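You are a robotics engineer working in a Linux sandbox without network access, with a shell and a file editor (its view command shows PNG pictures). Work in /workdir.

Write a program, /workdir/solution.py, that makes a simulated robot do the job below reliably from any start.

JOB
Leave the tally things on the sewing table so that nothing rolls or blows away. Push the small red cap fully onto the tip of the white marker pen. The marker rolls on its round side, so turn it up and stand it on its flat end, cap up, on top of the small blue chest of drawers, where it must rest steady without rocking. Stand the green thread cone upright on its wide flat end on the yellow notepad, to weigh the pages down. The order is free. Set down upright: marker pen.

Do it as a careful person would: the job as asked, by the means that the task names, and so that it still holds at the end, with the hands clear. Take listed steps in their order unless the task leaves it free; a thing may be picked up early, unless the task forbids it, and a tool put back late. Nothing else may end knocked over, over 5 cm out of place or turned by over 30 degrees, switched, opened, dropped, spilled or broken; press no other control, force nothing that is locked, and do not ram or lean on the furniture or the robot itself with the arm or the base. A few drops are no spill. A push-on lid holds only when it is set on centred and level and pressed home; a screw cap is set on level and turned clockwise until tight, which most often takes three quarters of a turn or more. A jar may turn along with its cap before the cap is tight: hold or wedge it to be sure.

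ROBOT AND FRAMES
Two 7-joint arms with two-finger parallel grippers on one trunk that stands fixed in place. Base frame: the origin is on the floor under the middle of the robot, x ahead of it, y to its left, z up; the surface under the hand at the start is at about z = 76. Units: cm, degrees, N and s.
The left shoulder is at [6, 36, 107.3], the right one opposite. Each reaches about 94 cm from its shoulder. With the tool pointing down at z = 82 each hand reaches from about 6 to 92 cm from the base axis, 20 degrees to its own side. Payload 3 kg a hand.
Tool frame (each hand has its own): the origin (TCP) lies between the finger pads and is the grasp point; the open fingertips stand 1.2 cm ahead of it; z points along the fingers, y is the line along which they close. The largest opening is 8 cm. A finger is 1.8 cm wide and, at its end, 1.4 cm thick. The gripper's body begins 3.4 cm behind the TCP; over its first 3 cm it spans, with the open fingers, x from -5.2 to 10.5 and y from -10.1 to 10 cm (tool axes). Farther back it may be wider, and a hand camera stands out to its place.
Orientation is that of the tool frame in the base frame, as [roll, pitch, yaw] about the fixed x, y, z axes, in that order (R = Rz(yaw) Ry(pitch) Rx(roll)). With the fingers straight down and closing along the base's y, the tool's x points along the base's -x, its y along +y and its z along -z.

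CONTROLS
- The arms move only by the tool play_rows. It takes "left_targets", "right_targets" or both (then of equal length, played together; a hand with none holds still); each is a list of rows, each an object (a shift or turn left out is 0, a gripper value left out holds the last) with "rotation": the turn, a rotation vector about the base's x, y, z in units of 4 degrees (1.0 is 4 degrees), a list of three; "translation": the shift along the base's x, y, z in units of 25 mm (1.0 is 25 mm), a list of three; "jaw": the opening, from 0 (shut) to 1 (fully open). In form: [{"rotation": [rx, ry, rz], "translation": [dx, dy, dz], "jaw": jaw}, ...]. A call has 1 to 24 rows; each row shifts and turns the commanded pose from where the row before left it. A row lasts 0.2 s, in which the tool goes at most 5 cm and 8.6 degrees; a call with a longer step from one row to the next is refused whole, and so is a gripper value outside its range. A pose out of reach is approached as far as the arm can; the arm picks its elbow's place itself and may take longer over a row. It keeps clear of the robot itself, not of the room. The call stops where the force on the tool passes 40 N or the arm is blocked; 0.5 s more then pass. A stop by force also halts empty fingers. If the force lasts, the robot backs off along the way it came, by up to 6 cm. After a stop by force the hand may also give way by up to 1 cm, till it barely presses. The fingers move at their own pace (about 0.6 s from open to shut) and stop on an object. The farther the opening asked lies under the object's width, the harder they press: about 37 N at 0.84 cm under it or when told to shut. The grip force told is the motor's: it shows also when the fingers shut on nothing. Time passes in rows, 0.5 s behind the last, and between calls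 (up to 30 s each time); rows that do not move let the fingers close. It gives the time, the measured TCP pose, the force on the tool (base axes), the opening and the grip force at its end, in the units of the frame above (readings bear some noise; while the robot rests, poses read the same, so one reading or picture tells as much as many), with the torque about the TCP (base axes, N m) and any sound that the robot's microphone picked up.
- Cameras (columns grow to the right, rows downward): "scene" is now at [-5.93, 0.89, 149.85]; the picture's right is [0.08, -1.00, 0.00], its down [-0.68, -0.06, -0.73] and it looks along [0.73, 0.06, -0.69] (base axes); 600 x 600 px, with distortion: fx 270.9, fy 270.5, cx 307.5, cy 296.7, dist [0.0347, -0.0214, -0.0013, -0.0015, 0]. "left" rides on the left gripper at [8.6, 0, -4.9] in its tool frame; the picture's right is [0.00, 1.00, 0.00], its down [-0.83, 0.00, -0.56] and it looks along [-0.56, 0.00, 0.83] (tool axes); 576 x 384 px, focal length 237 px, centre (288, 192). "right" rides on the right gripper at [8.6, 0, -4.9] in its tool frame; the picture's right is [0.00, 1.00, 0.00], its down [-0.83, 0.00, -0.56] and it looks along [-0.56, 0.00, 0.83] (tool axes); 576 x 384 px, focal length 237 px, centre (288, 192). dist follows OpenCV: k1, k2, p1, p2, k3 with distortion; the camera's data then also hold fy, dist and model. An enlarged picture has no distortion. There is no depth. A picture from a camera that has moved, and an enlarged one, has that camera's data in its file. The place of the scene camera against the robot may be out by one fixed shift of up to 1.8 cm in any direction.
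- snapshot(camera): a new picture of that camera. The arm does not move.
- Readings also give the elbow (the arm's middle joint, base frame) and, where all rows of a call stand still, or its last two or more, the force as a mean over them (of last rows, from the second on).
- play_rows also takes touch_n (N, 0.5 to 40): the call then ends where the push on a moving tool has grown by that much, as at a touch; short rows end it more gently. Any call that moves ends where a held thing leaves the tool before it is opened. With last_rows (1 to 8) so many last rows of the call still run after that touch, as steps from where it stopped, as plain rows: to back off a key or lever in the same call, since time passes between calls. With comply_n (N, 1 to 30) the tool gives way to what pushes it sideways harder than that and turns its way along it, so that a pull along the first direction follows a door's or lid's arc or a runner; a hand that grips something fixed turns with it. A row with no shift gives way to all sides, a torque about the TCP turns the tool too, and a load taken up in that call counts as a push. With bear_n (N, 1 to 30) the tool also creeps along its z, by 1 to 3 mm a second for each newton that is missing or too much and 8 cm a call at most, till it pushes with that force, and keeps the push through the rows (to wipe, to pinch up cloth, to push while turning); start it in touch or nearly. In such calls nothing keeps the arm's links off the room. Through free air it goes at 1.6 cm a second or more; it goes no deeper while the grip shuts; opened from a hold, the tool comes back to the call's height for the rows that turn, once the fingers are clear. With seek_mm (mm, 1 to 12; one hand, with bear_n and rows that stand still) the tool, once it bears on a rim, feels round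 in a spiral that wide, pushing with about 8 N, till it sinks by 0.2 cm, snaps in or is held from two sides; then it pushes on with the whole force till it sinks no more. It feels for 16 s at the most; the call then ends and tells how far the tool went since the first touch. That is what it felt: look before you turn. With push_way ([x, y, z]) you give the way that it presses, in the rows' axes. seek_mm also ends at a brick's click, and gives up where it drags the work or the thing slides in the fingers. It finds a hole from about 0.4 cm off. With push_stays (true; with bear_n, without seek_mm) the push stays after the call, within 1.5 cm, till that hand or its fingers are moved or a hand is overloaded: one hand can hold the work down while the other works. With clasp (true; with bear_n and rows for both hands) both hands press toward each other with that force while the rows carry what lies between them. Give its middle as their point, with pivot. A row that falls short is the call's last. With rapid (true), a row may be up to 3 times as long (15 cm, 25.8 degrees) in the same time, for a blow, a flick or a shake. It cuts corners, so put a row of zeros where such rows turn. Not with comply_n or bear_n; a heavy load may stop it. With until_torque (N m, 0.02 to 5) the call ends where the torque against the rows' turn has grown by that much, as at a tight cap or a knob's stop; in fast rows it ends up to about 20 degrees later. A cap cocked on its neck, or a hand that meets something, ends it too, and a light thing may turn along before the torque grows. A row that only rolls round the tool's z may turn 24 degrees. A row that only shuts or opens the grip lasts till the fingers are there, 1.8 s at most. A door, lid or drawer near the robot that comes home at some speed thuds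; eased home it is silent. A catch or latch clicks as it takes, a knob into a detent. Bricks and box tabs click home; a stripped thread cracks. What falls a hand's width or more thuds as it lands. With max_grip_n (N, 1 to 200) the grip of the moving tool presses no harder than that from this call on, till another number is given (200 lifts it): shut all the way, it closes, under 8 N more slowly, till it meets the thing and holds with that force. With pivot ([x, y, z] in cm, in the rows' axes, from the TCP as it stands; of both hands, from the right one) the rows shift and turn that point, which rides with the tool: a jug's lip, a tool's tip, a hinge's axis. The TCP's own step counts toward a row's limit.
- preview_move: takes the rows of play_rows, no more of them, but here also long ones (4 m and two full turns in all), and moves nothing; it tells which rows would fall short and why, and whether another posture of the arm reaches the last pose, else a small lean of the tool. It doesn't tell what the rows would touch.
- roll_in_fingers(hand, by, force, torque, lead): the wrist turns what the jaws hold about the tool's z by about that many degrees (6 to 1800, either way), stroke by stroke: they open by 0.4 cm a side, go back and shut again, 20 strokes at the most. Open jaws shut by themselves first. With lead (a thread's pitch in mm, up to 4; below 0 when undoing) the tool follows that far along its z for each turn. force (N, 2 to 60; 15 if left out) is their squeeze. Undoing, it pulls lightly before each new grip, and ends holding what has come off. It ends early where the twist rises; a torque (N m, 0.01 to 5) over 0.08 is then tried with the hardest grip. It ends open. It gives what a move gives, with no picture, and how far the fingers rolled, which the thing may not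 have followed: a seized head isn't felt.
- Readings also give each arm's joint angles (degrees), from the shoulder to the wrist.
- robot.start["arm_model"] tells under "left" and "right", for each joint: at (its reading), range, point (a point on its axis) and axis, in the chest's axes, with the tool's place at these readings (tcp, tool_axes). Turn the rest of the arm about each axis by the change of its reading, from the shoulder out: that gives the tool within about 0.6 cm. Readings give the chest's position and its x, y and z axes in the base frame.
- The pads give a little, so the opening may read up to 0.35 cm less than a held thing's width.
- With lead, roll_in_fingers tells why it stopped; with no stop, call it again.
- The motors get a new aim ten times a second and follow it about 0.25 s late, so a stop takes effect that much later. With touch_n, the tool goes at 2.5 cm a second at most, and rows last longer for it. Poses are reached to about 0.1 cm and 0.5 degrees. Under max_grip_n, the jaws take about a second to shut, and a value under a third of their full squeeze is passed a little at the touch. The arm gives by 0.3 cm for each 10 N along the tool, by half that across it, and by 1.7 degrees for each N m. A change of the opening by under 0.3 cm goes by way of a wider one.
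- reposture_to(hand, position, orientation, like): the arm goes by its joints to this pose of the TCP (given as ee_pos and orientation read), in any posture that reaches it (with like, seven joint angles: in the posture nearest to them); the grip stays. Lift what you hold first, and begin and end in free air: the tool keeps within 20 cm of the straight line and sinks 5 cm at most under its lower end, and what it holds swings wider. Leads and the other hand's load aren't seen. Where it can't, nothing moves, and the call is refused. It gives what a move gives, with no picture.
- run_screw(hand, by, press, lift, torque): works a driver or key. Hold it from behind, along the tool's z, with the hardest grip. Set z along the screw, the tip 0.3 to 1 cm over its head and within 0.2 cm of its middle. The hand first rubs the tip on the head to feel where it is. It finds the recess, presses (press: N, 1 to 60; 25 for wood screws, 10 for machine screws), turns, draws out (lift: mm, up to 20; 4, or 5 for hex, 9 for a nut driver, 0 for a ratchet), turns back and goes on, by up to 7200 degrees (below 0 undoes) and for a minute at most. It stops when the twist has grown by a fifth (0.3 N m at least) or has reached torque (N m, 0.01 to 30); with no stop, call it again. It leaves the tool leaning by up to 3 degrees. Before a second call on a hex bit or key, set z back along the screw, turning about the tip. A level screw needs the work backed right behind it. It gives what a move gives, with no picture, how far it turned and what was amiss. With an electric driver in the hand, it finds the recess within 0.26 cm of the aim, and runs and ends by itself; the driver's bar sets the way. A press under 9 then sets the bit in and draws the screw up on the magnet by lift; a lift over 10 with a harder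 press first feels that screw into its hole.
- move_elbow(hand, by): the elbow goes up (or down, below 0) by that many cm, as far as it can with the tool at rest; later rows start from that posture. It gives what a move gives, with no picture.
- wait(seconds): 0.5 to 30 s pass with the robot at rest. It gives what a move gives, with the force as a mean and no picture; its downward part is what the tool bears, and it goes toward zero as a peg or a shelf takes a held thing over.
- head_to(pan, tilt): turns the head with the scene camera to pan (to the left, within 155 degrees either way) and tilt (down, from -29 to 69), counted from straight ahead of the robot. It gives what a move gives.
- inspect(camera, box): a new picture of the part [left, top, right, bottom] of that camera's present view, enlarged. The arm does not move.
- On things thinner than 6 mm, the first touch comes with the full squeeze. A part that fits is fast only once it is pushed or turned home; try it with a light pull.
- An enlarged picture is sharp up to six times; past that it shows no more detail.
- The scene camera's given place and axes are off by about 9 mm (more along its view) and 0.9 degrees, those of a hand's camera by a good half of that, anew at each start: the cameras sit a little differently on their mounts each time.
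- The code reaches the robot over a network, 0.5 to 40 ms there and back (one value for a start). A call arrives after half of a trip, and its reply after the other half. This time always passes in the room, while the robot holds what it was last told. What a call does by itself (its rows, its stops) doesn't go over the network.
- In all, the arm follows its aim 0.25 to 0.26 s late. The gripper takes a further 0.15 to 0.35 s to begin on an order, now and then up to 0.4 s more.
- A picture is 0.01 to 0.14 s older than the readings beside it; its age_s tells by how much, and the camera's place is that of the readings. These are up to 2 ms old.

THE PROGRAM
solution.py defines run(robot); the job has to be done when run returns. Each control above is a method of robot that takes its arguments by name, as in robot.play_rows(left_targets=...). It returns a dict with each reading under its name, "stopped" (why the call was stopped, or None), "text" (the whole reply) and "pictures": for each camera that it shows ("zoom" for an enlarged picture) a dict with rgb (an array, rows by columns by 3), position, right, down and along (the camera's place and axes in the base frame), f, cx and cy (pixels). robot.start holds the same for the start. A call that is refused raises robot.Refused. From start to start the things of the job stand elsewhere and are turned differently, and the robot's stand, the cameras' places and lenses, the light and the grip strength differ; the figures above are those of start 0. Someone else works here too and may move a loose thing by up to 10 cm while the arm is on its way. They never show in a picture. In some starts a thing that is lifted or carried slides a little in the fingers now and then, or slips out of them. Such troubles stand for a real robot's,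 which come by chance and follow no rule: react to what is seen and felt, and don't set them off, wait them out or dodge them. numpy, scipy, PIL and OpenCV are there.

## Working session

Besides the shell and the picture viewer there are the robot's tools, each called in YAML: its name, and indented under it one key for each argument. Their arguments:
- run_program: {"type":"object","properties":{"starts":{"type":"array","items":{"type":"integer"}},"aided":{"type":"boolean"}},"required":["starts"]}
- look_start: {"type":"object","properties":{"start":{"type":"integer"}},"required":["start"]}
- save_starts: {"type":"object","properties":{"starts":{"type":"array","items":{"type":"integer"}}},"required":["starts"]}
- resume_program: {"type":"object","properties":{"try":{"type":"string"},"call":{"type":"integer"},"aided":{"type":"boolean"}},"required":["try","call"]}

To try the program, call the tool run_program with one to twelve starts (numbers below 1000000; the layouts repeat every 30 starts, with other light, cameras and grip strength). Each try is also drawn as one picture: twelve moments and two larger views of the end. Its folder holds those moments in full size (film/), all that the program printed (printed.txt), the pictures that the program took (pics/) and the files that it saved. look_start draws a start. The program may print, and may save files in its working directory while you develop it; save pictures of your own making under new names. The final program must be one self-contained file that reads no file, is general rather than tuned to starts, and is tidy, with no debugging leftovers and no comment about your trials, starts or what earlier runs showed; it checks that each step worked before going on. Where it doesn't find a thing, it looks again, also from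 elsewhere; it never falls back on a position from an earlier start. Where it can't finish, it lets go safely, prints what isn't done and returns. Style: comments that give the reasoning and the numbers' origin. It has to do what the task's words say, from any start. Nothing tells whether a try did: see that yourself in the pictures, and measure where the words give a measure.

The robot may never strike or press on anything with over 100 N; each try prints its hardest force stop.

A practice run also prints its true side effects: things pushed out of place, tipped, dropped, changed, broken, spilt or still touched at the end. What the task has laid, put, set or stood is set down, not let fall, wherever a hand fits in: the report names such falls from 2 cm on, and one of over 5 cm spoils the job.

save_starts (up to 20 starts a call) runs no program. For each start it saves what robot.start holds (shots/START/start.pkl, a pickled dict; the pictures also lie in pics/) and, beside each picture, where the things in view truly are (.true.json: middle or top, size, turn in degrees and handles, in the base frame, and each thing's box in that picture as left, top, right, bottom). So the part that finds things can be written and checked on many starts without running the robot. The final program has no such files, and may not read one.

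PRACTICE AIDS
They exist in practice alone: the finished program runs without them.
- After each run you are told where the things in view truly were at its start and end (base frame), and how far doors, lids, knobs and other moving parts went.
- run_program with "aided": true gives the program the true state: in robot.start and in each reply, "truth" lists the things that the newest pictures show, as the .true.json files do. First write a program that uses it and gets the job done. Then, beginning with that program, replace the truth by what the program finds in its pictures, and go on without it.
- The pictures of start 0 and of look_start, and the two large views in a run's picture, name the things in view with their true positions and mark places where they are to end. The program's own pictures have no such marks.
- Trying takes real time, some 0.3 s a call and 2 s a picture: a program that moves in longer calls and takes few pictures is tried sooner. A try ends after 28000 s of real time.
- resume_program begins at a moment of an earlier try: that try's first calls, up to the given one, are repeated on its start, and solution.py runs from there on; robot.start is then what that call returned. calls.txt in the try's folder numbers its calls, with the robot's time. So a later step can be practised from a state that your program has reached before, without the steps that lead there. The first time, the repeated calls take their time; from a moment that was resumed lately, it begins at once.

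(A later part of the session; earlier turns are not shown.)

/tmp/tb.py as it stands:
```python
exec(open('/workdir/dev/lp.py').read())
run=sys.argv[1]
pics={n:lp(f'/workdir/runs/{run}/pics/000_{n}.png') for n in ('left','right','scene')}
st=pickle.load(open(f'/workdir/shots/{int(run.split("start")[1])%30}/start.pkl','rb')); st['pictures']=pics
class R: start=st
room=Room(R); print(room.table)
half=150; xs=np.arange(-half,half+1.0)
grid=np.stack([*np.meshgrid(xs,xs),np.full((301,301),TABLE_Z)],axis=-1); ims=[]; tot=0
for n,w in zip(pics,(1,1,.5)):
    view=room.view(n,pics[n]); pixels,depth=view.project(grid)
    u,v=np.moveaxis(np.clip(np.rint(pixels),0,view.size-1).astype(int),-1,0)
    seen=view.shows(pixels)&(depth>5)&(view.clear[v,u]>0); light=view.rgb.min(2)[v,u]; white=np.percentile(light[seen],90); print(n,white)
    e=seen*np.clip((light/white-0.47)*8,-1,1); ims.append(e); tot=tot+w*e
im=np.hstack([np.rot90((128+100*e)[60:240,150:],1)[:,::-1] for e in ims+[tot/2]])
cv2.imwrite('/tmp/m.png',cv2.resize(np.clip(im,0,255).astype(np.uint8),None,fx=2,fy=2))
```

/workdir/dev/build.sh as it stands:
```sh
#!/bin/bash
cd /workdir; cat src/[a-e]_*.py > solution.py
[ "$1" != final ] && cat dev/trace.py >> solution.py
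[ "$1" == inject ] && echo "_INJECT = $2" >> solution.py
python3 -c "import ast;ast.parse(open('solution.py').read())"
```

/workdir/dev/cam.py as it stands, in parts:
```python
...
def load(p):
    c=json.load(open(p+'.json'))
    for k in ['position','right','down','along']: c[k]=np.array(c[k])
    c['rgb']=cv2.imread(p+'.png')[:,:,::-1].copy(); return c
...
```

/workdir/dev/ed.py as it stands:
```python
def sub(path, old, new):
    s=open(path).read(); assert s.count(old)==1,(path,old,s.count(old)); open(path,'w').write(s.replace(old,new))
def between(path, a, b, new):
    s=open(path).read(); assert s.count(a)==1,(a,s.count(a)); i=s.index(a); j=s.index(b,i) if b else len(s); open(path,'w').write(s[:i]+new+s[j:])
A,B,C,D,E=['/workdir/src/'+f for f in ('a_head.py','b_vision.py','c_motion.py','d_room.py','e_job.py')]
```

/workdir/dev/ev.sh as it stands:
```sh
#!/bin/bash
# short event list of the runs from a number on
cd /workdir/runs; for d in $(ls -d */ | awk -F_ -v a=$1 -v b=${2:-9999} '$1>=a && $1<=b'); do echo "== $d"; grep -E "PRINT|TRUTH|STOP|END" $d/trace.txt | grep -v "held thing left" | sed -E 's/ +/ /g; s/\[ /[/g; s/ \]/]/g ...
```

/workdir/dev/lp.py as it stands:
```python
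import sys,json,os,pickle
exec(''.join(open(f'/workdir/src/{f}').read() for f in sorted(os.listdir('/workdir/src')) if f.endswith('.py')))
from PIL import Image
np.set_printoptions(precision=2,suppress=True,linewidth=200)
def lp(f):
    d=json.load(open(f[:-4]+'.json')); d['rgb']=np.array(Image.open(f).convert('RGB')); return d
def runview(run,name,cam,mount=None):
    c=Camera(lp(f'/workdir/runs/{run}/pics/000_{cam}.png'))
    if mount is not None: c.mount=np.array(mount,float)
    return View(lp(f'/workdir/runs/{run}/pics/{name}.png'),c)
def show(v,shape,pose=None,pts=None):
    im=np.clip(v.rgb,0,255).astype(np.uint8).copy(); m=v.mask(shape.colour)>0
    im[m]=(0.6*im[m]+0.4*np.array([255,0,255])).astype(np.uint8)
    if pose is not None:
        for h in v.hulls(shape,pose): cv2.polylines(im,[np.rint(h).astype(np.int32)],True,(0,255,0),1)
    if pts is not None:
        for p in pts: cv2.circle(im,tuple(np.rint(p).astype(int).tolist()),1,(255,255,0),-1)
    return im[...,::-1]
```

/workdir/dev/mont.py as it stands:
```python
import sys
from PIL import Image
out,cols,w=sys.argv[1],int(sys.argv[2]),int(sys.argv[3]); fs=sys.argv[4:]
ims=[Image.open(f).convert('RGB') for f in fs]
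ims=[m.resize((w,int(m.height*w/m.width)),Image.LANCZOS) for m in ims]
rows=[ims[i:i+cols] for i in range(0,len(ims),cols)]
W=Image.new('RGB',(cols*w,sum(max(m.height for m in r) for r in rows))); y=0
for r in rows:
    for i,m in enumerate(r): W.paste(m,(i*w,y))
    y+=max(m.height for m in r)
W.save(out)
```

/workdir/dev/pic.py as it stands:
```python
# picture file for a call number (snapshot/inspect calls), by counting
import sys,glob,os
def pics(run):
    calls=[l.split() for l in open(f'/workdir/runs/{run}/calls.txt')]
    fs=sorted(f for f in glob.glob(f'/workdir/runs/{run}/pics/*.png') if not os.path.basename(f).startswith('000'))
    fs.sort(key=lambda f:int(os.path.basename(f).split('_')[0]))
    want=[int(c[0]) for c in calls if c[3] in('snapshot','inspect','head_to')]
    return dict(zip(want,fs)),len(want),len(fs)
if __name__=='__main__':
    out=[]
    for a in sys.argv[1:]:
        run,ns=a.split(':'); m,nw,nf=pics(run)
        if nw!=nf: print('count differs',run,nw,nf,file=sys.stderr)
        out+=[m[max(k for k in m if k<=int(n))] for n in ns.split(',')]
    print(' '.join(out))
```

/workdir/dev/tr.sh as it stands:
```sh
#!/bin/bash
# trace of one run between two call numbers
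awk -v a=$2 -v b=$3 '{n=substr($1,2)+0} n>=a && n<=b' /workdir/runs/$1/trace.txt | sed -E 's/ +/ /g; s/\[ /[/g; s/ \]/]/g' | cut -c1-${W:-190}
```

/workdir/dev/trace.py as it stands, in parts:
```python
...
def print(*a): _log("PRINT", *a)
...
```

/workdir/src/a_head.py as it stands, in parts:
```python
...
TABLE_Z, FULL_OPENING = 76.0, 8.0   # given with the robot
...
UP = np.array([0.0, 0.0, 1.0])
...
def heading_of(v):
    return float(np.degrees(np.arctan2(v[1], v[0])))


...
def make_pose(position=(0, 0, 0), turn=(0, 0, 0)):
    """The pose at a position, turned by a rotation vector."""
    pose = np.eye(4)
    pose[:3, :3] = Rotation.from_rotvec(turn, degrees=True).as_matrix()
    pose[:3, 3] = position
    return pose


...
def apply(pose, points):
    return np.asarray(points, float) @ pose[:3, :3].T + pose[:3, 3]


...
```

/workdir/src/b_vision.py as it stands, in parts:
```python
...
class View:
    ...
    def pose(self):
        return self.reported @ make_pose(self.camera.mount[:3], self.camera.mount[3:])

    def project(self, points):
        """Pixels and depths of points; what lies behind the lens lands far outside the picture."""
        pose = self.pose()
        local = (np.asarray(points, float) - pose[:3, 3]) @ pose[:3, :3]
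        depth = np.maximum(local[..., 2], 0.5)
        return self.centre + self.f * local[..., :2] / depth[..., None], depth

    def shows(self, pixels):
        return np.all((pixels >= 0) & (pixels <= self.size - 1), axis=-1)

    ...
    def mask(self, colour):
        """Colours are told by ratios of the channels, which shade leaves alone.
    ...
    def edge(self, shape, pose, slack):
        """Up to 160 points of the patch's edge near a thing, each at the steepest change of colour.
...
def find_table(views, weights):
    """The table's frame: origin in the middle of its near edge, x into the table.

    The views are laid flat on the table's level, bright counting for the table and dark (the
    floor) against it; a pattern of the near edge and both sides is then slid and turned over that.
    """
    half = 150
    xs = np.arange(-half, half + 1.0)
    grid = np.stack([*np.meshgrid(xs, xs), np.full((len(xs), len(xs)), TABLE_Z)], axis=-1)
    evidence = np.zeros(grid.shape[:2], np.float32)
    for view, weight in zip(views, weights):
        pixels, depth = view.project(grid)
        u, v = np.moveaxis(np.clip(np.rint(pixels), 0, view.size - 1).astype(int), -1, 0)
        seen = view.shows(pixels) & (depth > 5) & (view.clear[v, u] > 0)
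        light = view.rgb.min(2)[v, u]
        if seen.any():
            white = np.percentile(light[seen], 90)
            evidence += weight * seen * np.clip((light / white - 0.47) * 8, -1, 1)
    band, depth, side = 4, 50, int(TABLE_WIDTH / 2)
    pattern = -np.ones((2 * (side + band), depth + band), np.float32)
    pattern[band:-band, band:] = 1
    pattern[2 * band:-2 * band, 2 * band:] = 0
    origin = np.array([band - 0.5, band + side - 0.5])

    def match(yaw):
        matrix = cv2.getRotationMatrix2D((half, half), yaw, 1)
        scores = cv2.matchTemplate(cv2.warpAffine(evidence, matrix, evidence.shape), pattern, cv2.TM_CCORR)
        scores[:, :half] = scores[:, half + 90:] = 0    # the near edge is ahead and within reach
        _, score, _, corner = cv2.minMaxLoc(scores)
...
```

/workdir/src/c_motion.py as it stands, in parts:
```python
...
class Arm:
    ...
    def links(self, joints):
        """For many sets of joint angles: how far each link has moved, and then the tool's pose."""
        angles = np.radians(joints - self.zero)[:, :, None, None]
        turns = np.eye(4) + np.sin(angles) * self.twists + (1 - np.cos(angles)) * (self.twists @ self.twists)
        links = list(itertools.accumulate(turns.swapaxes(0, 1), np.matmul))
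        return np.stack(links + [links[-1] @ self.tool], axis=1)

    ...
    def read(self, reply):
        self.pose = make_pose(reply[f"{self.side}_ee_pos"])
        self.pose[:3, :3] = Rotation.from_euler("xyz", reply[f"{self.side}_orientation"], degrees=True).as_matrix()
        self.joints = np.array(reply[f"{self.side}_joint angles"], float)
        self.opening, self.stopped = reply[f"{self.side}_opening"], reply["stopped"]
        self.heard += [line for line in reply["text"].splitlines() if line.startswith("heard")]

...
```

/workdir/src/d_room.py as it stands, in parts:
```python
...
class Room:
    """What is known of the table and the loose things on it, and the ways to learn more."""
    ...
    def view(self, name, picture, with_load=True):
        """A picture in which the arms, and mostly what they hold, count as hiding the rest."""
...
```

```bash
cd /workdir && cat > dev/tab.py <<'EOF'
exec(open('/workdir/dev/lp.py').read())
def true_table(s):
    th={}
    for c in ['scene','left','right']:
        for t in json.load(open(f'/workdir/shots/{s}/pics/000_{c}.true.json'))['things']: th[t['name']]=t
    yaw=th['marker pen']['yaw']-124 if 'marker pen' in th else 0
    T=make_pose(turn=yaw*UP)
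    ref=('marker cap',(6.5,19.8,0)) if 'marker cap' in th else ('red thread cone',(22,-4,0))
    T[:3,3]=np.array([*th[ref[0]]['centre'][:2],76])-T[:3,:3]@ref[1]
    return T
def room_of(s):
    class R: start=pickle.load(open(f'/workdir/shots/{s}/start.pkl','rb'))
    return Room(R),R.start
if __name__=='__main__':
  for s in map(int,sys.argv[1:]):
    room,st=room_of(s); E=np.linalg.inv(true_table(s))@room.table
    print(s,E[:2,3],round(heading_of(E[:3,0]),1),[round(room.view(n,st['pictures'][n]).clear.mean(),2) for n in ('left','right')],[round(np.linalg.norm(a.links(a.joints[None])[0,7][:3,3]-a.pose[:3,3]),2) for a in room.arms],st['left_ee_pos'])
EOF
python3 dev/tab.py 4 $(seq 60 79)
```

```text
4 [1.  0.5] 0.0 [np.float64(0.92), np.float64(0.92)] [np.float64(0.09), np.float64(0.07)] [56.27, 28.17, 105.17]
60 [ 0.  -0.5] 0.0 [np.float64(0.92), np.float64(0.93)] [np.float64(0.04), np.float64(0.07)] [49.84, 19.26, 110.5]
61 [1.  0.5] 0.0 [np.float64(0.92), np.float64(0.92)] [np.float64(0.02), np.float64(0.04)] [59.73, 22.44, 103.14]
62 [1.  0.5] 0.0 [np.float64(0.92), np.float64(0.92)] [np.float64(0.05), np.float64(0.07)] [55.08, 16.9, 109.37]
63 [0.  0.5] 0.0 [np.float64(0.92), np.float64(0.92)] [np.float64(0.07), np.float64(0.08)] [55.35, 29.34, 111.29]
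64 [36.   0.5] 0.0 [np.float64(0.92), np.float64(0.92)] [np.float64(0.05), np.float64(0.07)] [63.17, 28.21, 110.04]
65 [1.  0.5] 0.0 [np.float64(0.92), np.float64(0.92)] [np.float64(0.05), np.float64(0.02)] [51.23, 15.04, 113.45]
66 [1.  0.5] 0.0 [np.float64(0.92), np.float64(0.92)] [np.float64(0.08), np.float64(0.1)] [53.46, 16.29, 104.79]
67 [ 0.91 -0.42] -1.0 [np.float64(0.93), np.float64(0.93)] [np.float64(0.06), np.float64(0.07)] [62.64, 28.61, 112.6]
68 [1.  0.5] 0.0 [np.float64(0.92), np.float64(0.93)] [np.float64(0.05), np.float64(0.06)] [56.29, 28.9, 106.52]
69 [0.  0.5] 0.0 [np.float64(0.92), np.float64(0.92)] [np.float64(0.08), np.float64(0.03)] [57.88, 21.99, 111.7]
70 [ 1.  -0.5] 0.0 [np.float64(0.93), np.float64(0.93)] [np.float64(0.07), np.float64(0.02)] [55.44, 31.23, 103.04]
71 [1.  0.5] 0.0 [np.float64(0.92), np.float64(0.92)] [np.float64(0.1), np.float64(0.05)] [54.56, 30.21, 112.4]
72 [ 0.  -0.5] 0.0 [np.float64(0.93), np.float64(0.93)] [np.float64(0.05), np.float64(0.06)] [49.24, 31.55, 106.85]
73 [1.  0.5] 0.0 [np.float64(0.92), np.float64(0.92)] [np.float64(0.05), np.float64(0.04)] [49.47, 21.74, 106.37]
74 [0.   1.03] -0.5 [np.float64(0.92), np.float64(0.92)] [np.float64(0.05), np.float64(0.1)] [6.87, 77.98, 112.52]
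75 [0.  0.5] 0.0 [np.float64(0.93), np.float64(0.93)] [np.float64(0.06), np.float64(0.13)] [50.92, 35.75, 106.08]
76 [ 0.  -0.5] 0.0 [np.float64(0.92), np.float64(0.92)] [np.float64(0.04), np.float64(0.03)] [59.72, 33.44, 109.33]
77 [ 0.  -0.5] 0.0 [np.float64(0.92), np.float64(0.93)] [np.float64(0.06), np.float64(0.02)] [51.9, 23.77, 104.56]
78 [0.  0.5] 0.0 [np.float64(0.93), np.float64(0.93)] [np.float64(0.05), np.float64(0.08)] [55.38, 34.25, 105.24]
79 [1.  0.5] 0.0 [np.float64(0.92), np.float64(0.92)] [np.float64(0.05), np.float64(0.03)] [49.63, 19.8, 106.58]
```

```bash
cd /workdir && sed -i "s#^st=pickle.load.*#st=pickle.load(open(f'/workdir/shots/{int(run.split(\"start\")[1])}/start.pkl','rb')); pics=st['pictures']#" /tmp/tb.py && python3 /tmp/tb.py 028_start64
```

```text
[[ 1.   0.   0.  87.5]
 [ 0.   1.   0.   0.5]
 [ 0.   0.   1.  76. ]
 [ 0.   0.   0.   1. ]]
scene 211.80082300007746
right 212.89381018123484
left 245.2039467654143
```

View /tmp/m.png

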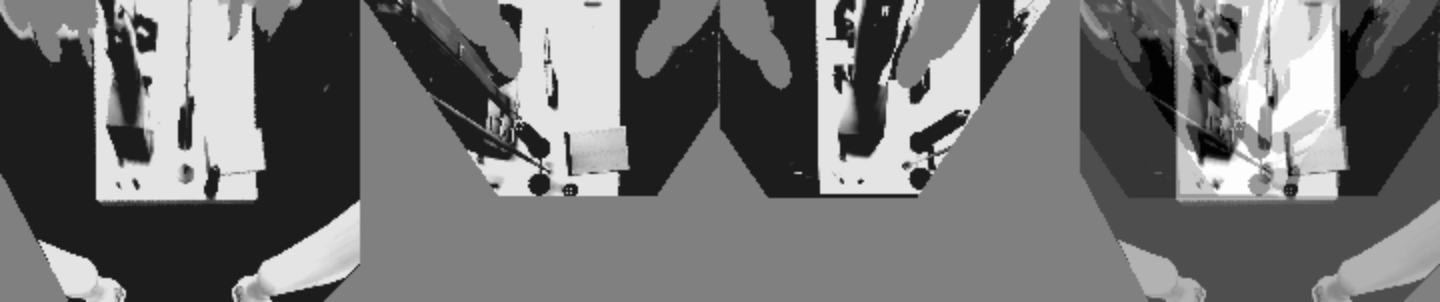

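save_starts:
  starts: [80,81,82,83,84,85,86,87,88,89,90,91,92,93,94,95,96,97,98,99]

```text
shots/80: start.pkl, pics/000_scene.true.json, pics/000_right.true.json, pics/000_left.true.json
shots/81: start.pkl, pics/000_scene.true.json, pics/000_right.true.json, pics/000_left.true.json
shots/82: start.pkl, pics/000_scene.true.json, pics/000_right.true.json, pics/000_left.true.json
shots/83: start.pkl, pics/000_scene.true.json, pics/000_right.true.json, pics/000_left.true.json
shots/84: start.pkl, pics/000_scene.true.json, pics/000_right.true.json, pics/000_left.true.json
shots/85: start.pkl, pics/000_scene.true.json, pics/000_right.true.json, pics/000_left.true.json
shots/86: start.pkl, pics/000_scene.true.json, pics/000_right.true.json, pics/000_left.true.json
shots/87: start.pkl, pics/000_scene.true.json, pics/000_right.true.json, pics/000_left.true.json
shots/88: start.pkl, pics/000_scene.true.json, pics/000_right.true.json, pics/000_left.true.json
shots/89: start.pkl, pics/000_scene.true.json, pics/000_right.true.json, pics/000_left.true.json
shots/90: start.pkl, pics/000_scene.true.json, pics/000_right.true.json, pics/000_left.true.json
shots/91: start.pkl, pics/000_scene.true.json, pics/000_right.true.json, pics/000_left.true.json
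shots/92: start.pkl, pics/000_scene.true.json, pics/000_right.true.json, pics/000_left.true.json
shots/93: start.pkl, pics/000_scene.true.json, pics/000_right.true.json, pics/000_left.true.json
shots/94: start.pkl, pics/000_scene.true.json, pics/000_right.true.json, pics/000_left.true.json
shots/95: start.pkl, pics/000_scene.true.json, pics/000_right.true.json, pics/000_left.true.json
shots/96: start.pkl, pics/000_scene.true.json, pics/000_right.true.json, pics/000_left.true.json
shots/97: start.pkl, pics/000_scene.true.json, pics/000_right.true.json, pics/000_left.true.json
shots/98: start.pkl, pics/000_scene.true.json, pics/000_right.true.json, pics/000_left.true.json
shots/99: start.pkl, pics/000_scene.true.json, pics/000_right.true.json, pics/000_left.true.json
```

save_starts:
  starts: [100,101,102,103,104,105,106,107,108,109,110,111,112,113,114,115,116,117,118,119]

```text
shots/100: start.pkl, pics/000_scene.true.json, pics/000_right.true.json, pics/000_left.true.json
shots/101: start.pkl, pics/000_scene.true.json, pics/000_right.true.json, pics/000_left.true.json
shots/102: start.pkl, pics/000_scene.true.json, pics/000_right.true.json, pics/000_left.true.json
shots/103: start.pkl, pics/000_scene.true.json, pics/000_right.true.json, pics/000_left.true.json
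shots/104: start.pkl, pics/000_scene.true.json, pics/000_right.true.json, pics/000_left.true.json
shots/105: start.pkl, pics/000_scene.true.json, pics/000_right.true.json, pics/000_left.true.json
shots/106: start.pkl, pics/000_scene.true.json, pics/000_right.true.json, pics/000_left.true.json
shots/107: start.pkl, pics/000_scene.true.json, pics/000_right.true.json, pics/000_left.true.json
shots/108: start.pkl, pics/000_scene.true.json, pics/000_right.true.json, pics/000_left.true.json
shots/109: start.pkl, pics/000_scene.true.json, pics/000_right.true.json, pics/000_left.true.json
shots/110: start.pkl, pics/000_scene.true.json, pics/000_right.true.json, pics/000_left.true.json
shots/111: start.pkl, pics/000_scene.true.json, pics/000_right.true.json, pics/000_left.true.json
shots/112: start.pkl, pics/000_scene.true.json, pics/000_right.true.json, pics/000_left.true.json
shots/113: start.pkl, pics/000_scene.true.json, pics/000_right.true.json, pics/000_left.true.json
shots/114: start.pkl, pics/000_scene.true.json, pics/000_right.true.json, pics/000_left.true.json
shots/115: start.pkl, pics/000_scene.true.json, pics/000_right.true.json, pics/000_left.true.json
shots/116: start.pkl, pics/000_scene.true.json, pics/000_right.true.json, pics/000_left.true.json
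shots/117: start.pkl, pics/000_scene.true.json, pics/000_right.true.json, pics/000_left.true.json
shots/118: start.pkl, pics/000_scene.true.json, pics/000_right.true.json, pics/000_left.true.json
shots/119: start.pkl, pics/000_scene.true.json, pics/000_right.true.json, pics/000_left.true.json
```

save_starts:
  starts: [134,164,194,224,254,284,124,154,184,214,120,121,122,123,125,126,127,128,129,130]

```text
shots/134: start.pkl, pics/000_scene.true.json, pics/000_right.true.json, pics/000_left.true.json
shots/164: start.pkl, pics/000_scene.true.json, pics/000_right.true.json, pics/000_left.true.json
shots/194: start.pkl, pics/000_scene.true.json, pics/000_right.true.json, pics/000_left.true.json
shots/224: start.pkl, pics/000_scene.true.json, pics/000_right.true.json, pics/000_left.true.json
shots/254: start.pkl, pics/000_scene.true.json, pics/000_right.true.json, pics/000_left.true.json
shots/284: start.pkl, pics/000_scene.true.json, pics/000_right.true.json, pics/000_left.true.json
shots/124: start.pkl, pics/000_scene.true.json, pics/000_right.true.json, pics/000_left.true.json
shots/154: start.pkl, pics/000_scene.true.json, pics/000_right.true.json, pics/000_left.true.json
shots/184: start.pkl, pics/000_scene.true.json, pics/000_right.true.json, pics/000_left.true.json
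shots/214: start.pkl, pics/000_scene.true.json, pics/000_right.true.json, pics/000_left.true.json
shots/120: start.pkl, pics/000_scene.true.json, pics/000_right.true.json, pics/000_left.true.json
shots/121: start.pkl, pics/000_scene.true.json, pics/000_right.true.json, pics/000_left.true.json
shots/122: start.pkl, pics/000_scene.true.json, pics/000_right.true.json, pics/000_left.true.json
shots/123: start.pkl, pics/000_scene.true.json, pics/000_right.true.json, pics/000_left.true.json
shots/125: start.pkl, pics/000_scene.true.json, pics/000_right.true.json, pics/000_left.true.json
shots/126: start.pkl, pics/000_scene.true.json, pics/000_right.true.json, pics/000_left.true.json
shots/127: start.pkl, pics/000_scene.true.json, pics/000_right.true.json, pics/000_left.true.json
shots/128: start.pkl, pics/000_scene.true.json, pics/000_right.true.json, pics/000_left.true.json
shots/129: start.pkl, pics/000_scene.true.json, pics/000_right.true.json, pics/000_left.true.json
shots/130: start.pkl, pics/000_scene.true.json, pics/000_right.true.json, pics/000_left.true.json
```

```bash
cd /workdir && cat > /tmp/tb2.py <<'EOF'
exec(open('/workdir/dev/tab.py').read().split("if __name__")[0])
half=150; xs=np.arange(-half,half+1.0)
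grid=np.stack([*np.meshgrid(xs,xs),np.full((301,301),TABLE_Z)],axis=-1)
find_table=lambda *a:np.eye(4)
def ev(s):
    room,st=room_of(s); E=[];W=[]; red=[]
    T=true_table(s)
    for n,w in zip(('left','right','scene'),(1,1,.5)):
        view=room.view(n,st['pictures'][n]); pixels,depth=view.project(grid)
        u,v=np.moveaxis(np.clip(np.rint(pixels),0,view.size-1).astype(int),-1,0)
        seen=view.shows(pixels)&(depth>5)&(view.clear[v,u]>0); light=view.rgb.min(2)[v,u]; white=np.percentile(light[seen],90)
        E.append(w*seen*np.clip((light/white-0.47)*8,-1,1)); W.append(w*seen)
        px=view.project(apply(T,(22,-4,12)))[0]; red.append(int(view.mask('red')[round(px[1]),round(px[0])]) if view.shows(px) else -1)
    return sum(E).astype(np.float32),sum(W).astype(np.float32),T,red
def variant(e,T,front):
    band,depth,side=4,50,40
    pattern=-np.ones((2*(side+band),depth+front),np.float32); pattern[band:-band,front:]=1; pattern[2*band:-2*band,front+band:]=0
    origin=np.array([front-.5,band+side-.5]); out=[]
    for yaw in range(-100,101,2):
        sc=cv2.matchTemplate(cv2.warpAffine(e,cv2.getRotationMatrix2D((half,half),yaw,1),e.shape),pattern,cv2.TM_CCORR)
        sc[:,:half-front]=sc[:,half+90:]=0
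        _,b,_,c=cv2.minMaxLoc(sc); P=make_pose(turn=yaw*UP)@make_pose((*(np.array(c)+origin-half),76))
        t=(make_pose(turn=-yaw*UP)@T)[:2,3]+half-origin
        if abs(yaw-heading_of(T[:3,0]))<10: cv2.circle(sc,(round(t[0]),round(t[1])),7,0,-1)
        out.append((b,P,sc.max()))
    b,P,_=max(out,key=lambda o:o[0]); D=np.linalg.inv(T)@P
    return [D[0,3],D[1,3],heading_of(D[:3,0]),max(o[2] for o in out)/b]
def one(s):
    e,w,T,red=ev(s); n=e/np.maximum(w,.5)
    return [variant(x,T,f) for x,f in ((e,4),(e,12),(e,20),(n,4),(n,12),(n,20))],red
from multiprocessing import Pool
S=sorted(map(int,os.listdir('/workdir/shots')))
with Pool(2) as P: R=P.map(one,S)
M=np.array([r[0] for r in R])
for k in range(6):
    m=M[:,k]; print(k,'mean',m.mean(0),'max',abs(m).max(0),'2nd ratio 90%',np.percentile(m[:,3],90).round(2),[s for s,r in zip(S,m) if abs(r[:3]).max()>2.6])
print([(s,r[1]) for s,r in zip(S,R) if sum(x==1 for x in r[1])<2])
EOF
time OMP_NUM_THREADS=1 python3 /tmp/tb2.py
```

```text
0 mean [ 0.62 -0.01 -0.08  0.62] max [36.   1.6  2.   1. ] 2nd ratio 90% 0.71 [64]
1 mean [ 0.39  0.   -0.01  0.73] max [2.   1.6  2.   0.96] 2nd ratio 90% 0.84 []
2 mean [5.03 1.78 7.74 0.84] max [55.   65.66 94.    1.  ] 2nd ratio 90% 1.0 [0, 7, 14, 22, 24, 27, 64, 67, 74, 80, 90, 104, 164, 254, 284]
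3 mean [ 0.16 -0.06 -0.06  0.59] max [1.03 2.42 1.   0.81] 2nd ratio 90% 0.66 []
4 mean [ 0.14 -0.07 -0.03  0.75] max [1.   2.42 1.   0.92] 2nd ratio 90% 0.81 []
5 mean [ 0.15 -0.06 -0.06  0.83] max [1.03 2.42 1.   0.98] 2nd ratio 90% 0.88 []
[(15, [0, 0, 1]), (21, [1, 0, 0]), (66, [0, 0, 1]), (74, [0, -1, 1]), (75, [1, 0, 0]), (85, [0, 0, 1]), (90, [-1, 1, 0]), (104, [0, -1, 1]), (116, [1, 0, 0]), (123, [1, 0, 0]), (128, [1, 0, 0]), (134, [0, -1, 0]), (194, [1, -1, 0]), (224, [1, -1, 0]), (254, [0, -1, 1]), (284, [0, -1, 1])]
real	2m0.783s
user	3m43.438s
sys	0m9.279s
```

```bash
cd /workdir && python3 - <<'EOF'
s=open('/tmp/tb2.py').read()
s=s.replace("def variant(e,T,front):\n    band,depth,side=4,50,40","def variant(e,T,wf,depth,band=4):\n    side=40; front=band").replace("    origin=np","    pattern[:,:2*band]*=wf\n    origin=np")
s=s.replace("[variant(x,T,f) for x,f in ((e,4),(e,12),(e,20),(n,4),(n,12),(n,20))]","[variant(n,T,*a) for a in ((1,50),(1.5,50),(2,50),(1,35),(1,50,3),(1.5,50,6))]").replace("np.percentile(m[:,3],90).round(2),","np.percentile(m[:,3],90).round(2),S[m[:,3].argmax()],")
open('/tmp/tb2.py','w').write(s)
EOF
OMP_NUM_THREADS=1 python3 /tmp/tb2.py | head -6;  W=130 dev/ev.sh 28 | awk '/^==/{p=($2 ~ /start(61|63|65|66)/); n=0} p && n++<45'
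```

```text
0 mean [ 0.16 -0.06 -0.06  0.59] max [1.03 2.42 1.   0.81] 2nd ratio 90% 0.66 88 []
1 mean [ 0.16 -0.04 -0.06  0.59] max [1.03 2.42 1.   0.79] 2nd ratio 90% 0.67 104 []
2 mean [ 0.17 -0.04 -0.06  0.63] max [1.03 2.42 1.   0.81] 2nd ratio 90% 0.71 104 []
3 mean [ 0.16 -0.07 -0.1   0.61] max [1.15 2.42 2.   0.79] 2nd ratio 90% 0.68 104 []
4 mean [ 0.22 -0.06 -0.03  0.58] max [2.   2.5  1.   0.79] 2nd ratio 90% 0.65 127 []
5 mean [ 0.08  0.01 -0.08  0.66] max [1.03 1.6  1.   0.78] 2nd ratio 90% 0.71 104 []
== 028_start61/
[34 35s] take cone right grip 10 open 5.11
[40 38s] injected drop
[41 45s] lost at [4. -27. 12.] tilt 31
[41 45s] ! the cone slipped out of the fingers
[45 48s] landed [('cone', [6, -22, 3], 52)] chest [26. 12.]
[53 60s] ! the cone has moved
[68 80s] take cone right grip 80 open 5.1
[72 95s] lost at [22. -30. 9.] tilt 75
[72 95s] ! the cone slipped out of the fingers
[76 100s] landed [('cone', [22, -27, 4], 172)] chest [26. 12.]
[90 116s] take cone right grip 80 open 5.08
[95 129s] carry stop 2.5 True [79.7 -23.64 88.12] goal [81.8 -23. 87.9] F [-0.3 0.2 -1.] [-16. 56. 18. 76. 59. 67. 46.]
[95 129s] ! the right arm was stopped: stopped in row 23 (right hand): the force on the tool changed by as much as was asked; the 
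[99 132s] ! the right arm finds no free way
[100 141s] carry stop 2.5 True [72.78 -23.85 86.43] goal [63.48 -24.2 81.54] F [0. 0.4 -1.1] [-7. 36. 14. 105. 50. 37. 25.]
[102 143s] TRUTH moved green thread cone [75.4, -27.1, 83.3] [73.5, -22.4, 79.5] -141 -137 95 play_rows
[112 157s] ! the cone has moved
[127 177s] take cone right grip 80 open 5.09
[129 179s] lost at [20. -22. 6.] tilt 96
[129 179s] ! the cone slipped out of the fingers
[133 182s] landed [('cone', [21, -23, 4], 134)] chest [26. 12.]
[147 198s] take cone right grip 80 open 5.42
[189 248s] take marker left grip 78 open 1.63
[196 251s] injected drop
[197 259s] lost at [14. 23. 18.] tilt 47
[197 259s] ! the marker slipped out of the fingers
[201 263s] landed [('marker', [13, 16, 1], -101)] chest [26. 12.]
[216 286s] TRUTH moved marker pen [65.3, 16.1, 76.9] [66.4, 15.9, 76.9] 169 -176 90 play_rows
[216 286s] take marker left grip 133 open 1.75
[217 287s] carry stop 2.5 True [65.99 20.78 77.6] goal [66.07 20.81 80.58] F [-4.6 -0.6 2.1] [6. 40. 2. 110. 71. 43. 45.]
[217 287s] ! the left arm was stopped: stopped in row 2 (left hand): the force on the tool changed by as much as was asked; the co
[219 289s] carry stop 2.5 True [65.86 20.75 77.62] goal [65.91 20.76 77.61] F [-2.1 -0.3 1.1] [6. 40. 2. 110. 70. 43. 45.]
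[223 289s] ! the left arm finds no free way
[226 296s] injected drop
[227 300s] lost at [10. 30. 5.] tilt 94
[231 307s] landed [('marker', [10, 26, 1], -90)] chest [26. 12.]
[246 328s] take marker left grip 88 open 1.65
[280 370s] take cap left grip 20 open 1.72
[283 373s] injected tilt 5
[309 418s] hook True [0.31, -0.14, -0.2, -0.29, -0.39, -0.68]
[313 421s] lean 4.8 foot [0.87 -0.39 0.03]
[329 448s] Done.
[329 448s] END real 446
== 028_start63/
[40 40s] take cone right grip 10 open 5.29
[44 51s] carry stop 2.5 True [74.97 -21.05 88.68] goal [79.16 -19.54 88.86] F [-0.6 0.8 -1.] [34. 38. -24. 98. 19. 37. 3.]
[44 51s] ! the right arm was stopped: stopped in row 10 (right hand): the force on the tool changed by as much as was asked; the c
[87 95s] take marker left grip 78 open 1.63
[121 140s] take cap left grip 20 open 2.12
[124 142s] injected tilt 5
[127 146s] lost at [11. 19. 7.] tilt 5
[127 146s] ! the cap slipped out of the fingers
[131 152s] landed [('cap', [9, 19, 2], 'up')] chest [28. 19.]
[151 172s] take cap left grip 20 open 2.1
[154 175s] injected tilt -5
[158 175s] injected drop
[159 181s] lost at [20. 19. 23.] tilt 2
[159 181s] ! the cap slipped out of the fingers
[172 195s] landed [('cap', [1, 21, 2], 'up')] chest [28. 19.]
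[192 217s] take cap left grip 5 open 1.75
[195 220s] injected tilt 5
[200 226s] injected drop
[201 230s] lost at [17. 21. 19.] tilt 3
[201 230s] ! the cap slipped out of the fingers
[205 234s] landed [('cap', [18, 29, 1], -112)] chest [28. 19.]
[224 257s] take cap left grip 119 open 2.04
[228 263s] injected drop
[229 268s] lost at [8. 17. 5.] tilt 90
[229 268s] ! the cap slipped out of the fingers
[233 275s] landed [('cap', [7, 16, 1], -27)] chest [28. 19.]
[252 296s] take cap left grip 95 open 2.02
[256 301s] injected drop
[257 305s] lost at [9. 20. 6.] tilt 91
[257 305s] ! the cap slipped out of the fingers
[261 311s] landed [('cap', [8, 21, 1], -1)] chest [28. 19.]
[280 331s] take cap left grip 95 open 1.94
[287 346s] moved clear
[287 346s] ! the cap was in an awkward place and had to be moved first
[309 374s] take cap left grip 80 open 1.93
[312 376s] injected tilt -5
[337 420s] hook True [0.33, 0.13, 0.02, -0.11, -0.29, -0.59]
[341 422s] lean 0.4 foot [0.07 -0.06 0.14]
[355 445s] Done.
[355 445s] END real 444
== 028_start65/
[33 31s] take cone right grip 10 open 5.3
[39 33s] injected drop
[40 42s] lost at [26. -25. 12.] tilt 32
[40 42s] ! the cone slipped out of the fingers
[44 46s] landed [('cone', [32, -25, 4], 38)] chest [19. 12.]
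[52 56s] ! the cone has moved
[67 79s] take cone right grip 95 open 5.47
[74 96s] moved clear
[74 96s] ! the cone was in an awkward place and had to be moved first
[89 118s] take cone right grip 80 open 5.39
[103 147s] TRUTH moved green thread cone [87.7, -33.4, 83.3] [89, -32.8, 82.8] -91 -95 0 play_rows
[133 181s] take marker left grip 88 open 1.6
[169 225s] take cap left grip 32 open 2.11
[172 227s] injected tilt 5
[176 227s] injected drop
[177 234s] lost at [12. 16. 27.] tilt 1
[177 234s] ! the cap slipped out of the fingers
[181 238s] landed [('cap', [15, 15, 13], -24)] chest [18. 13.]
[200 256s] take cap left grip 119 open 1.89
[208 280s] moved clear
[208 280s] ! the cap was in an awkward place and had to be moved first
[229 305s] take cap left grip 106 open 1.96
[236 317s] moved clear
[236 317s] ! the cap was in an awkward place and had to be moved first
[257 342s] take cap left grip 95 open 1.94
[264 356s] moved clear
[264 356s] ! the cap was in an awkward place and had to be moved first
[286 382s] take cap left grip 80 open 1.7
[289 384s] injected tilt 5
[294 389s] injected drop
[295 394s] lost at [19. 25. 24.] tilt 4
[295 394s] ! the cap slipped out of the fingers
[299 397s] landed [('cap', [19, 25, 2], 'up')] chest [18. 13.]
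[321 425s] take cap left grip 32 open 1.75
[324 427s] injected tilt -5
[350 469s] hook True [0.23, 0.03, -0.21, -0.42, -0.6, -0.78]
[354 472s] lean 3.6 foot [0.2 0.77 0.12]
[370 496s] Done.
[370 496s] END real 457
== 028_start66/
[38 36s] take cone right grip 10 open 4.91
[44 38s] injected drop
[45 45s] lost at [9. -29. 12.] tilt 31
[45 45s] ! the cone slipped out of the fingers
[49 49s] landed [('cone', [13, -29, 3], 3)] chest [26. 14.]
[56 59s] ! the cone is not where it was
[74 82s] take cone right grip 80 open 5.09
[115 138s] TRUTH moved marker pen [66.9, 25.9, 76.9] [75.1, 29.1, 76.9] 124 -61 90 play_rows
[118 143s] ! the fingers missed the marker
[128 158s] ! the marker has moved
[145 180s] take marker left grip 78 open 1.64
[153 192s] injected drop
[154 196s] lost at [10. 27. 19.] tilt 61
[154 196s] ! the marker slipped out of the fingers
[158 200s] landed [('marker', [15, 19, 1], -102)] chest [25. 15.]
[168 226s] TRUTH moved marker pen [72.5, 15.1, 76.9] [72, 11.3, 76.9] -13 -1 90 play_rows
[170 228s] nudged
[170 228s] moved clear
[170 228s] ! the marker was in an awkward place and had to be moved first
[184 261s] nudged
[184 261s] moved clear
[184 261s] ! the marker was in an awkward place and had to be moved first
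[197 292s] nudged
[197 292s] moved clear
[197 292s] ! the marker was in an awkward place and had to be moved first
[211 325s] nudged
[211 325s] moved clear
[211 325s] ! the marker was in an awkward place and had to be moved first
[224 354s] nudged
[224 354s] moved clear
[224 354s] ! the marker was in an awkward place and had to be moved first
[238 388s] nudged
[238 388s] moved clear
[238 388s] ! the marker was in an awkward place and had to be moved first
[252 420s] nudged
[252 420s] moved clear
[252 420s] ! the marker was in an awkward place and had to be moved first
[266 454s] nudged
[266 454s] moved clear
[266 454s] ! the marker was in an awkward place and had to be moved first
[279 486s] nudged
[279 486s] moved clear
[279 486s] ! the marker was in an awkward place and had to be moved first
[293 519s] nudged
```

```bash
cd /workdir && ls -a runs/028_start65 runs/020_start15; grep -l -r "dropped" runs/*/*.txt | head; W=120 dev/ev.sh 20 20 | awk '/^==/{p=($2 ~ /start(15|16|9)\//)} p' | grep -E "==|cap|drop|hook|Done"; dev/tr.sh 028_start65 200 268 | grep -E "feel|heard|PRINT|sight cap" | cut -c1-150
```

```text
runs/020_start15:
.
..
calls.txt
film
film.png
pics
printed.txt
solution.py
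trace.txt

runs/028_start65:
.
..
calls.txt
film
film.png
pics
printed.txt
solution.py
trace.txt
== 020_start15/
[78 55s] injected drop
[156 148s] take cap left grip 20 open 2.07
[163 150s] injected drop
[164 154s] ! the cap slipped out of the fingers
[168 160s] landed [('cap', [8, 20, 2], 'up')] chest [30. 21.]
[188 178s] take cap left grip 20 open 2.1
[214 222s] hook True [0.38, -0.16, -0.15, -0.26, -0.5, -0.82]
[228 247s] Done.
== 020_start16/
[48 44s] injected drop
[126 142s] take cap left grip 20 open 2.09
[133 144s] injected drop
[134 148s] ! the cap slipped out of the fingers
[139 153s] landed [('cap', [9, 22, 2], 'up')] chest [31. 24.]
[159 172s] take cap left grip 20 open 2.1
[166 174s] injected drop
[167 179s] ! the cap slipped out of the fingers
[171 183s] landed [('cap', [15, 23, 2], 'up')] chest [31. 24.]
[191 201s] take cap left grip 20 open 2.09
[199 209s] injected drop
[200 212s] ! the cap slipped out of the fingers
[204 216s] landed [('cap', [19, 24, 1], -12)] chest [31. 24.]
[295 304s] take cap left grip 32 open 1.56
[305 317s] TRUTH moved marker cap [66.2, 29.3, 78.1] [65.8, 29.4, 76.8] -160 -105 90 play_rows
[330 347s] take cap left grip 80 open 1.69
[356 389s] hook True [0.32, 0.28, 0.13, 0.05, -0.15, -0.33]
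[371 417s] Done.
== 020_start9/
[39 31s] injected drop
[270 284s] injected drop
[297 319s] injected drop
[351 390s] take cap left grip 20 open 1.66
[377 434s] hook True [0.32, -0.03, -0.13, -0.31, -0.37, -0.59]
[391 461s] Done.
[200 256s] PRINT take cap left grip 119 open 1.89
[204 276s] feel 2 True [68.76 26.36 77.66] goal [68.8 26.39 77.26] F [0.7 0.3 -0.1] [24. 41. -17. 111. 80. 30. -113.]
[208 280s] sight cap left [68.22 27.58 76.9] z[0.58 -0.81 0.] h-144 iou 0.98 seen 0.95 | err [0.1 0.14 0.1] true tilt 90 yaw -145.0
[208 280s] PRINT moved clear
[208 280s] PRINT Trying again: the cap was in an awkward place and had to be moved first
[209 284s] feel 8 False [66.42 29.56 92.89] goal [66.32 29.57 93.] F [0.3 -0.6 -0.7] [28. 18. -25. 123. 59. 35. -97.]
[218 291s] sight cap left [68.25 27.44 76.9] z[0.58 -0.81 0.] h-144 iou 0.98 seen 0.97 | err [0.13 0.01 0.1] true tilt 90 yaw -145.0
[222 296s] sight cap left [68.27 27.54 76.9] z[0.58 -0.81 0.] h-144 iou 0.98 seen 0.94 | err [0.15 0.1 0.1] true tilt 90 yaw -145.0
[225 298s] sight cap left [68.27 27.5 76.9] z[0.58 -0.81 0.] h-144 iou 0.98 seen 0.94 | err [0.15 0.07 0.1] true tilt 90 yaw -145.0
[227 302s] feel 4 False [69.21 26.35 78.76] goal [69.11 26.33 78.7] F [-1.3 0.9 0.2] [17. 38. -8. 111. 44. 24. -82.]
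[228 304s] feel 4 False [69.2 25.98 77.48] goal [69.31 26.04 77.55] F [-0.1 -0.5 0.4] [17. 40. -7. 110. 44. 24. -83.]
[229 305s] PRINT take cap left grip 106 open 1.96
[232 314s] feel 2 True [65.05 25.89 77.49] goal [65.05 25.92 77.1] F [0.3 0.3 -0.6] [16. 36. -5. 119. 48. 19. -87.]
[236 317s] sight cap left [64.27 27.5 76.89] z[0.59 -0.81 0.] h-144 iou 0.98 seen 0.94 | err [0.17 0.18 0.09] true tilt 90 yaw -145.0
[236 317s] PRINT moved clear
[236 317s] PRINT Trying again: the cap was in an awkward place and had to be moved first
[237 321s] feel 8 False [63.77 27.78 92.95] goal [63.84 27.79 93.] F [-0.2 -0.1 -0.5] [21. 14. -14. 126. 30. 32. -72.]
[246 328s] sight cap left [64.27 27.44 76.89] z[0.59 -0.81 0.] h-144 iou 0.98 seen 0.97 | err [0.17 0.12 0.09] true tilt 90 yaw -145.0
[250 333s] sight cap left [64.27 27.46 76.89] z[0.59 -0.81 0.] h-144 iou 0.98 seen 0.93 | err [0.17 0.14 0.09] true tilt 90 yaw -145.0
[253 335s] sight cap left [64.29 27.45 76.89] z[0.59 -0.81 0.] h-144 iou 0.99 seen 0.94 | err [0.19 0.13 0.09] true tilt 90 yaw -145.0
[255 339s] feel 4 False [65.24 26.01 78.73] goal [65.28 26.09 78.75] F [-0.2 -1. 0.1] [17. 35. -7. 117. 17. 26. -58.]
[256 341s] feel 4 False [65.33 25.99 77.55] goal [65.34 26. 77.55] F [0.4 -0.8 -0.1] [16. 36. -6. 116. 17. 25. -58.]
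[257 342s] PRINT take cap left grip 95 open 1.94
[260 352s] feel 2 True [61.75 26.07 77.57] goal [61.74 25.99 77.2] F [-0.1 -0.7 -0.2] [5. 33. 5. 121. 5. 27. -110.]
[264 356s] sight cap left [62.78 27.66 76.86] z[-0.4 -0.92 0.] h156 iou 0.98 seen 0.94 | err [0.12 -0.11 0.06] true tilt 90 yaw 155.0
[264 356s] PRINT moved clear
[264 356s] PRINT Trying again: the cap was in an awkward place and had to be moved first
[265 359s] feel 8 False [62.11 26.69 93.16] goal [62.07 26.71 93.] F [0.5 -0.2 0.1] [3. 14. 6. 122. 5. 45. -109.]
```

```bash
cd /workdir && python3 - <<'EOF'
exec(open('dev/ed.py').read())
sub(B,'''    floor) against it; a pattern of the near edge and both sides is then slid and turned over that.
''','''    floor) against it; a pattern of the near edge and both sides is then slid and turned over their
    mean.  In a sum the far parts, which more cameras see, would outweigh the near edge.
''')
sub(B,'''    evidence = np.zeros(grid.shape[:2], np.float32)
''','''    evidence, witnesses = np.zeros((2, *grid.shape[:2]), np.float32)
''')
sub(B,'''            evidence += weight * seen * np.clip((light / white - 0.47) * 8, -1, 1)
    band, depth, side = 4, 50,''','''            evidence += weight * seen * np.clip((light / white - 0.47) * 8, -1, 1)
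            witnesses += weight * seen
    evidence /= np.maximum(witnesses, min(weights))
    band, depth, side = 5, 50,''')
EOF
OMP_NUM_THREADS=1 python3 dev/tab.py $(ls shots) | python3 -c "
import sys,re,numpy as np
R=[[float(x) for x in re.findall(r'-?\d+\.?\d*',l)[:4]] for l in sys.stdin]; R=np.array(R); print(len(R),R[:,1:].mean(0),abs(R[:,1:]).max(0))"
dev/build.sh; dev/tr.sh 028_start66 158 200 | cut -c1-170; python3 dev/mont.py /tmp/m.png 3 520 $(python3 dev/pic.py 028_start66:165,179,193) 
```

```text
110 [ 0.12572727 -0.08045455 -0.00909091] [1.   2.52 1.5 ]
[158 200s] sight marker left [73.79 20.93 76.9] z[-0.21 -0.98 0.] h-102 iou 0.96 seen 0.98 | err [-0.02 -0.13 0.] true tilt 90 yaw -13.0
[158 200s] PRINT landed [('marker', [15.0, 19.0, 1.0], -102)] chest [25. 15.]
[159 202s] go right [32.06 -40.02 109.96] z[0.17 0. -0.99] h180 [-6. -65. -3. 166. -2. 69. -7.] 0.7s
[159 202s] mount [0.17 0.22 0.85 0.47 0.58 0.01]
[160 206s] go left [71.01 14.33 108.98] z[0.25 -0.08 -0.96] h161 [67. 26. -57. 99. 27. 53. -16.] 1.3s
[162 206s] sight chest left [82.94 10.26 76.] z[0. 0. 1.] h5 iou 0.97 seen 1.01 | err [0.04 -0.04 0.] true tilt 0 yaw 5.0
[165 214s] go left [75.5 26.6 84.81] z[0.04 -0.47 -0.88] h96 [22. 46. -25. 90. 57. 58. -116.] 2.0s
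[167 220s] feel 3 False [75.69 22.77 77.73] goal [75.79 22.83 77.8] F [-1. -0.1 -0.2] [23. 54. -22. 86. 62. 53. -118.]
[168 226s] TRUTH moved marker pen [72.5, 15.1, 76.9] [72.0, 11.3, 76.9] -13.0 -1.0 90 play_rows
[169 227s] feel 4 False [69.22 18.2 77.73] goal [69.26 18.21 77.8] F [0.6 -0.2 0.9] [29. 45. -19. 102. 65. 44. -120.]
[170 228s] PRINT nudged
[170 228s] PRINT moved clear
[170 228s] PRINT Trying again: the marker was in an awkward place and had to be moved first
[171 233s] feel 8 False [69.04 20.55 93.13] goal [69.02 20.52 93.] F [-0.9 0.8 -0.2] [34. 28. -28. 107. 52. 54. -110.]
[173 235s] go right [31.94 -40.01 109.98] z[0.17 -0.01 -0.99] h-180 [-6. -65. -3. 166. -2. 69. -7.] 0.5s
[173 235s] mount [0.17 0.22 0.85 0.47 0.58 0.01]
[174 238s] go left [70.98 14.2 109.] z[0.25 -0.08 -0.97] h162 [62. 23. -50. 99. 22. 52. -13.] 1.5s
[176 238s] sight chest left [82.87 10.03 76.] z[0. 0. 1.] h7 iou 0.97 seen 1.01 | err [0.07 0.03 0.] true tilt 0 yaw 6.0
[179 247s] go left [75.32 26.69 84.8] z[0.05 -0.47 -0.88] h97 [20. 44. -22. 92. 55. 56. -115.] 1.8s
[181 253s] feel 3 False [75.6 22.85 77.84] goal [75.72 22.89 77.8] F [0.1 0.2 0.4] [20. 52. -17. 88. 58. 49. -115.]
[183 260s] feel 4 False [69.43 17.96 77.86] goal [69.31 18.1 77.8] F [-0.6 0. 0.] [26. 44. -16. 102. 62. 42. -118.]
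[184 261s] PRINT nudged
[184 261s] PRINT moved clear
[184 261s] PRINT Trying again: the marker was in an awkward place and had to be moved first
[185 266s] feel 8 False [69.09 20.29 92.99] goal [68.99 20.29 93.] F [-0.2 0.8 0.2] [29. 27. -22. 108. 50. 51. -107.]
[187 268s] go right [32.07 -39.99 110.05] z[0.18 0. -0.98] h-180 [-6. -65. -3. 166. -2. 69. -7.] 0.6s
[187 268s] mount [0.17 0.22 0.85 0.47 0.58 0.01]
[188 271s] go left [70.9 14.03 109.02] z[0.25 -0.09 -0.96] h161 [56. 20. -43. 100. 18. 51. -11.] 1.3s
[190 271s] sight chest left [82.8 9.9 76.] z[0. 0. 1.] h8 iou 0.96 seen 1.01 | err [0. 0.1 0.] true tilt 0 yaw 7.0
[193 280s] go left [75.11 26.79 84.93] z[0.06 -0.47 -0.88] h97 [16. 42. -17. 93. 52. 52. -113.] 1.9s
[195 286s] feel 3 False [75.8 22.79 77.95] goal [75.68 22.92 77.8] F [0.2 0. 0.9] [18. 52. -14. 87. 55. 48. -113.]
[196 290s] feel 4 True [71.78 19.82 77.84] goal [69.34 18.03 77.8] F [-1.2 -0.7 0.] [21. 46. -12. 97. 58. 42. -115.]
[197 292s] PRINT nudged
[197 292s] PRINT moved clear
[197 292s] PRINT Trying again: the marker was in an awkward place and had to be moved first
[198 297s] feel 8 False [71.54 22.21 92.98] goal [71.58 22.25 93.] F [0.1 -0.7 -0.4] [23. 29. -18. 103. 48. 52. -106.]
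[200 299s] go right [32.01 -40. 110.] z[0.18 0. -0.98] h-180 [-6. -65. -3. 166. -2. 69. -7.] 0.5s
[200 299s] mount [0.17 0.22 0.85 0.47 0.58 0.01]
```

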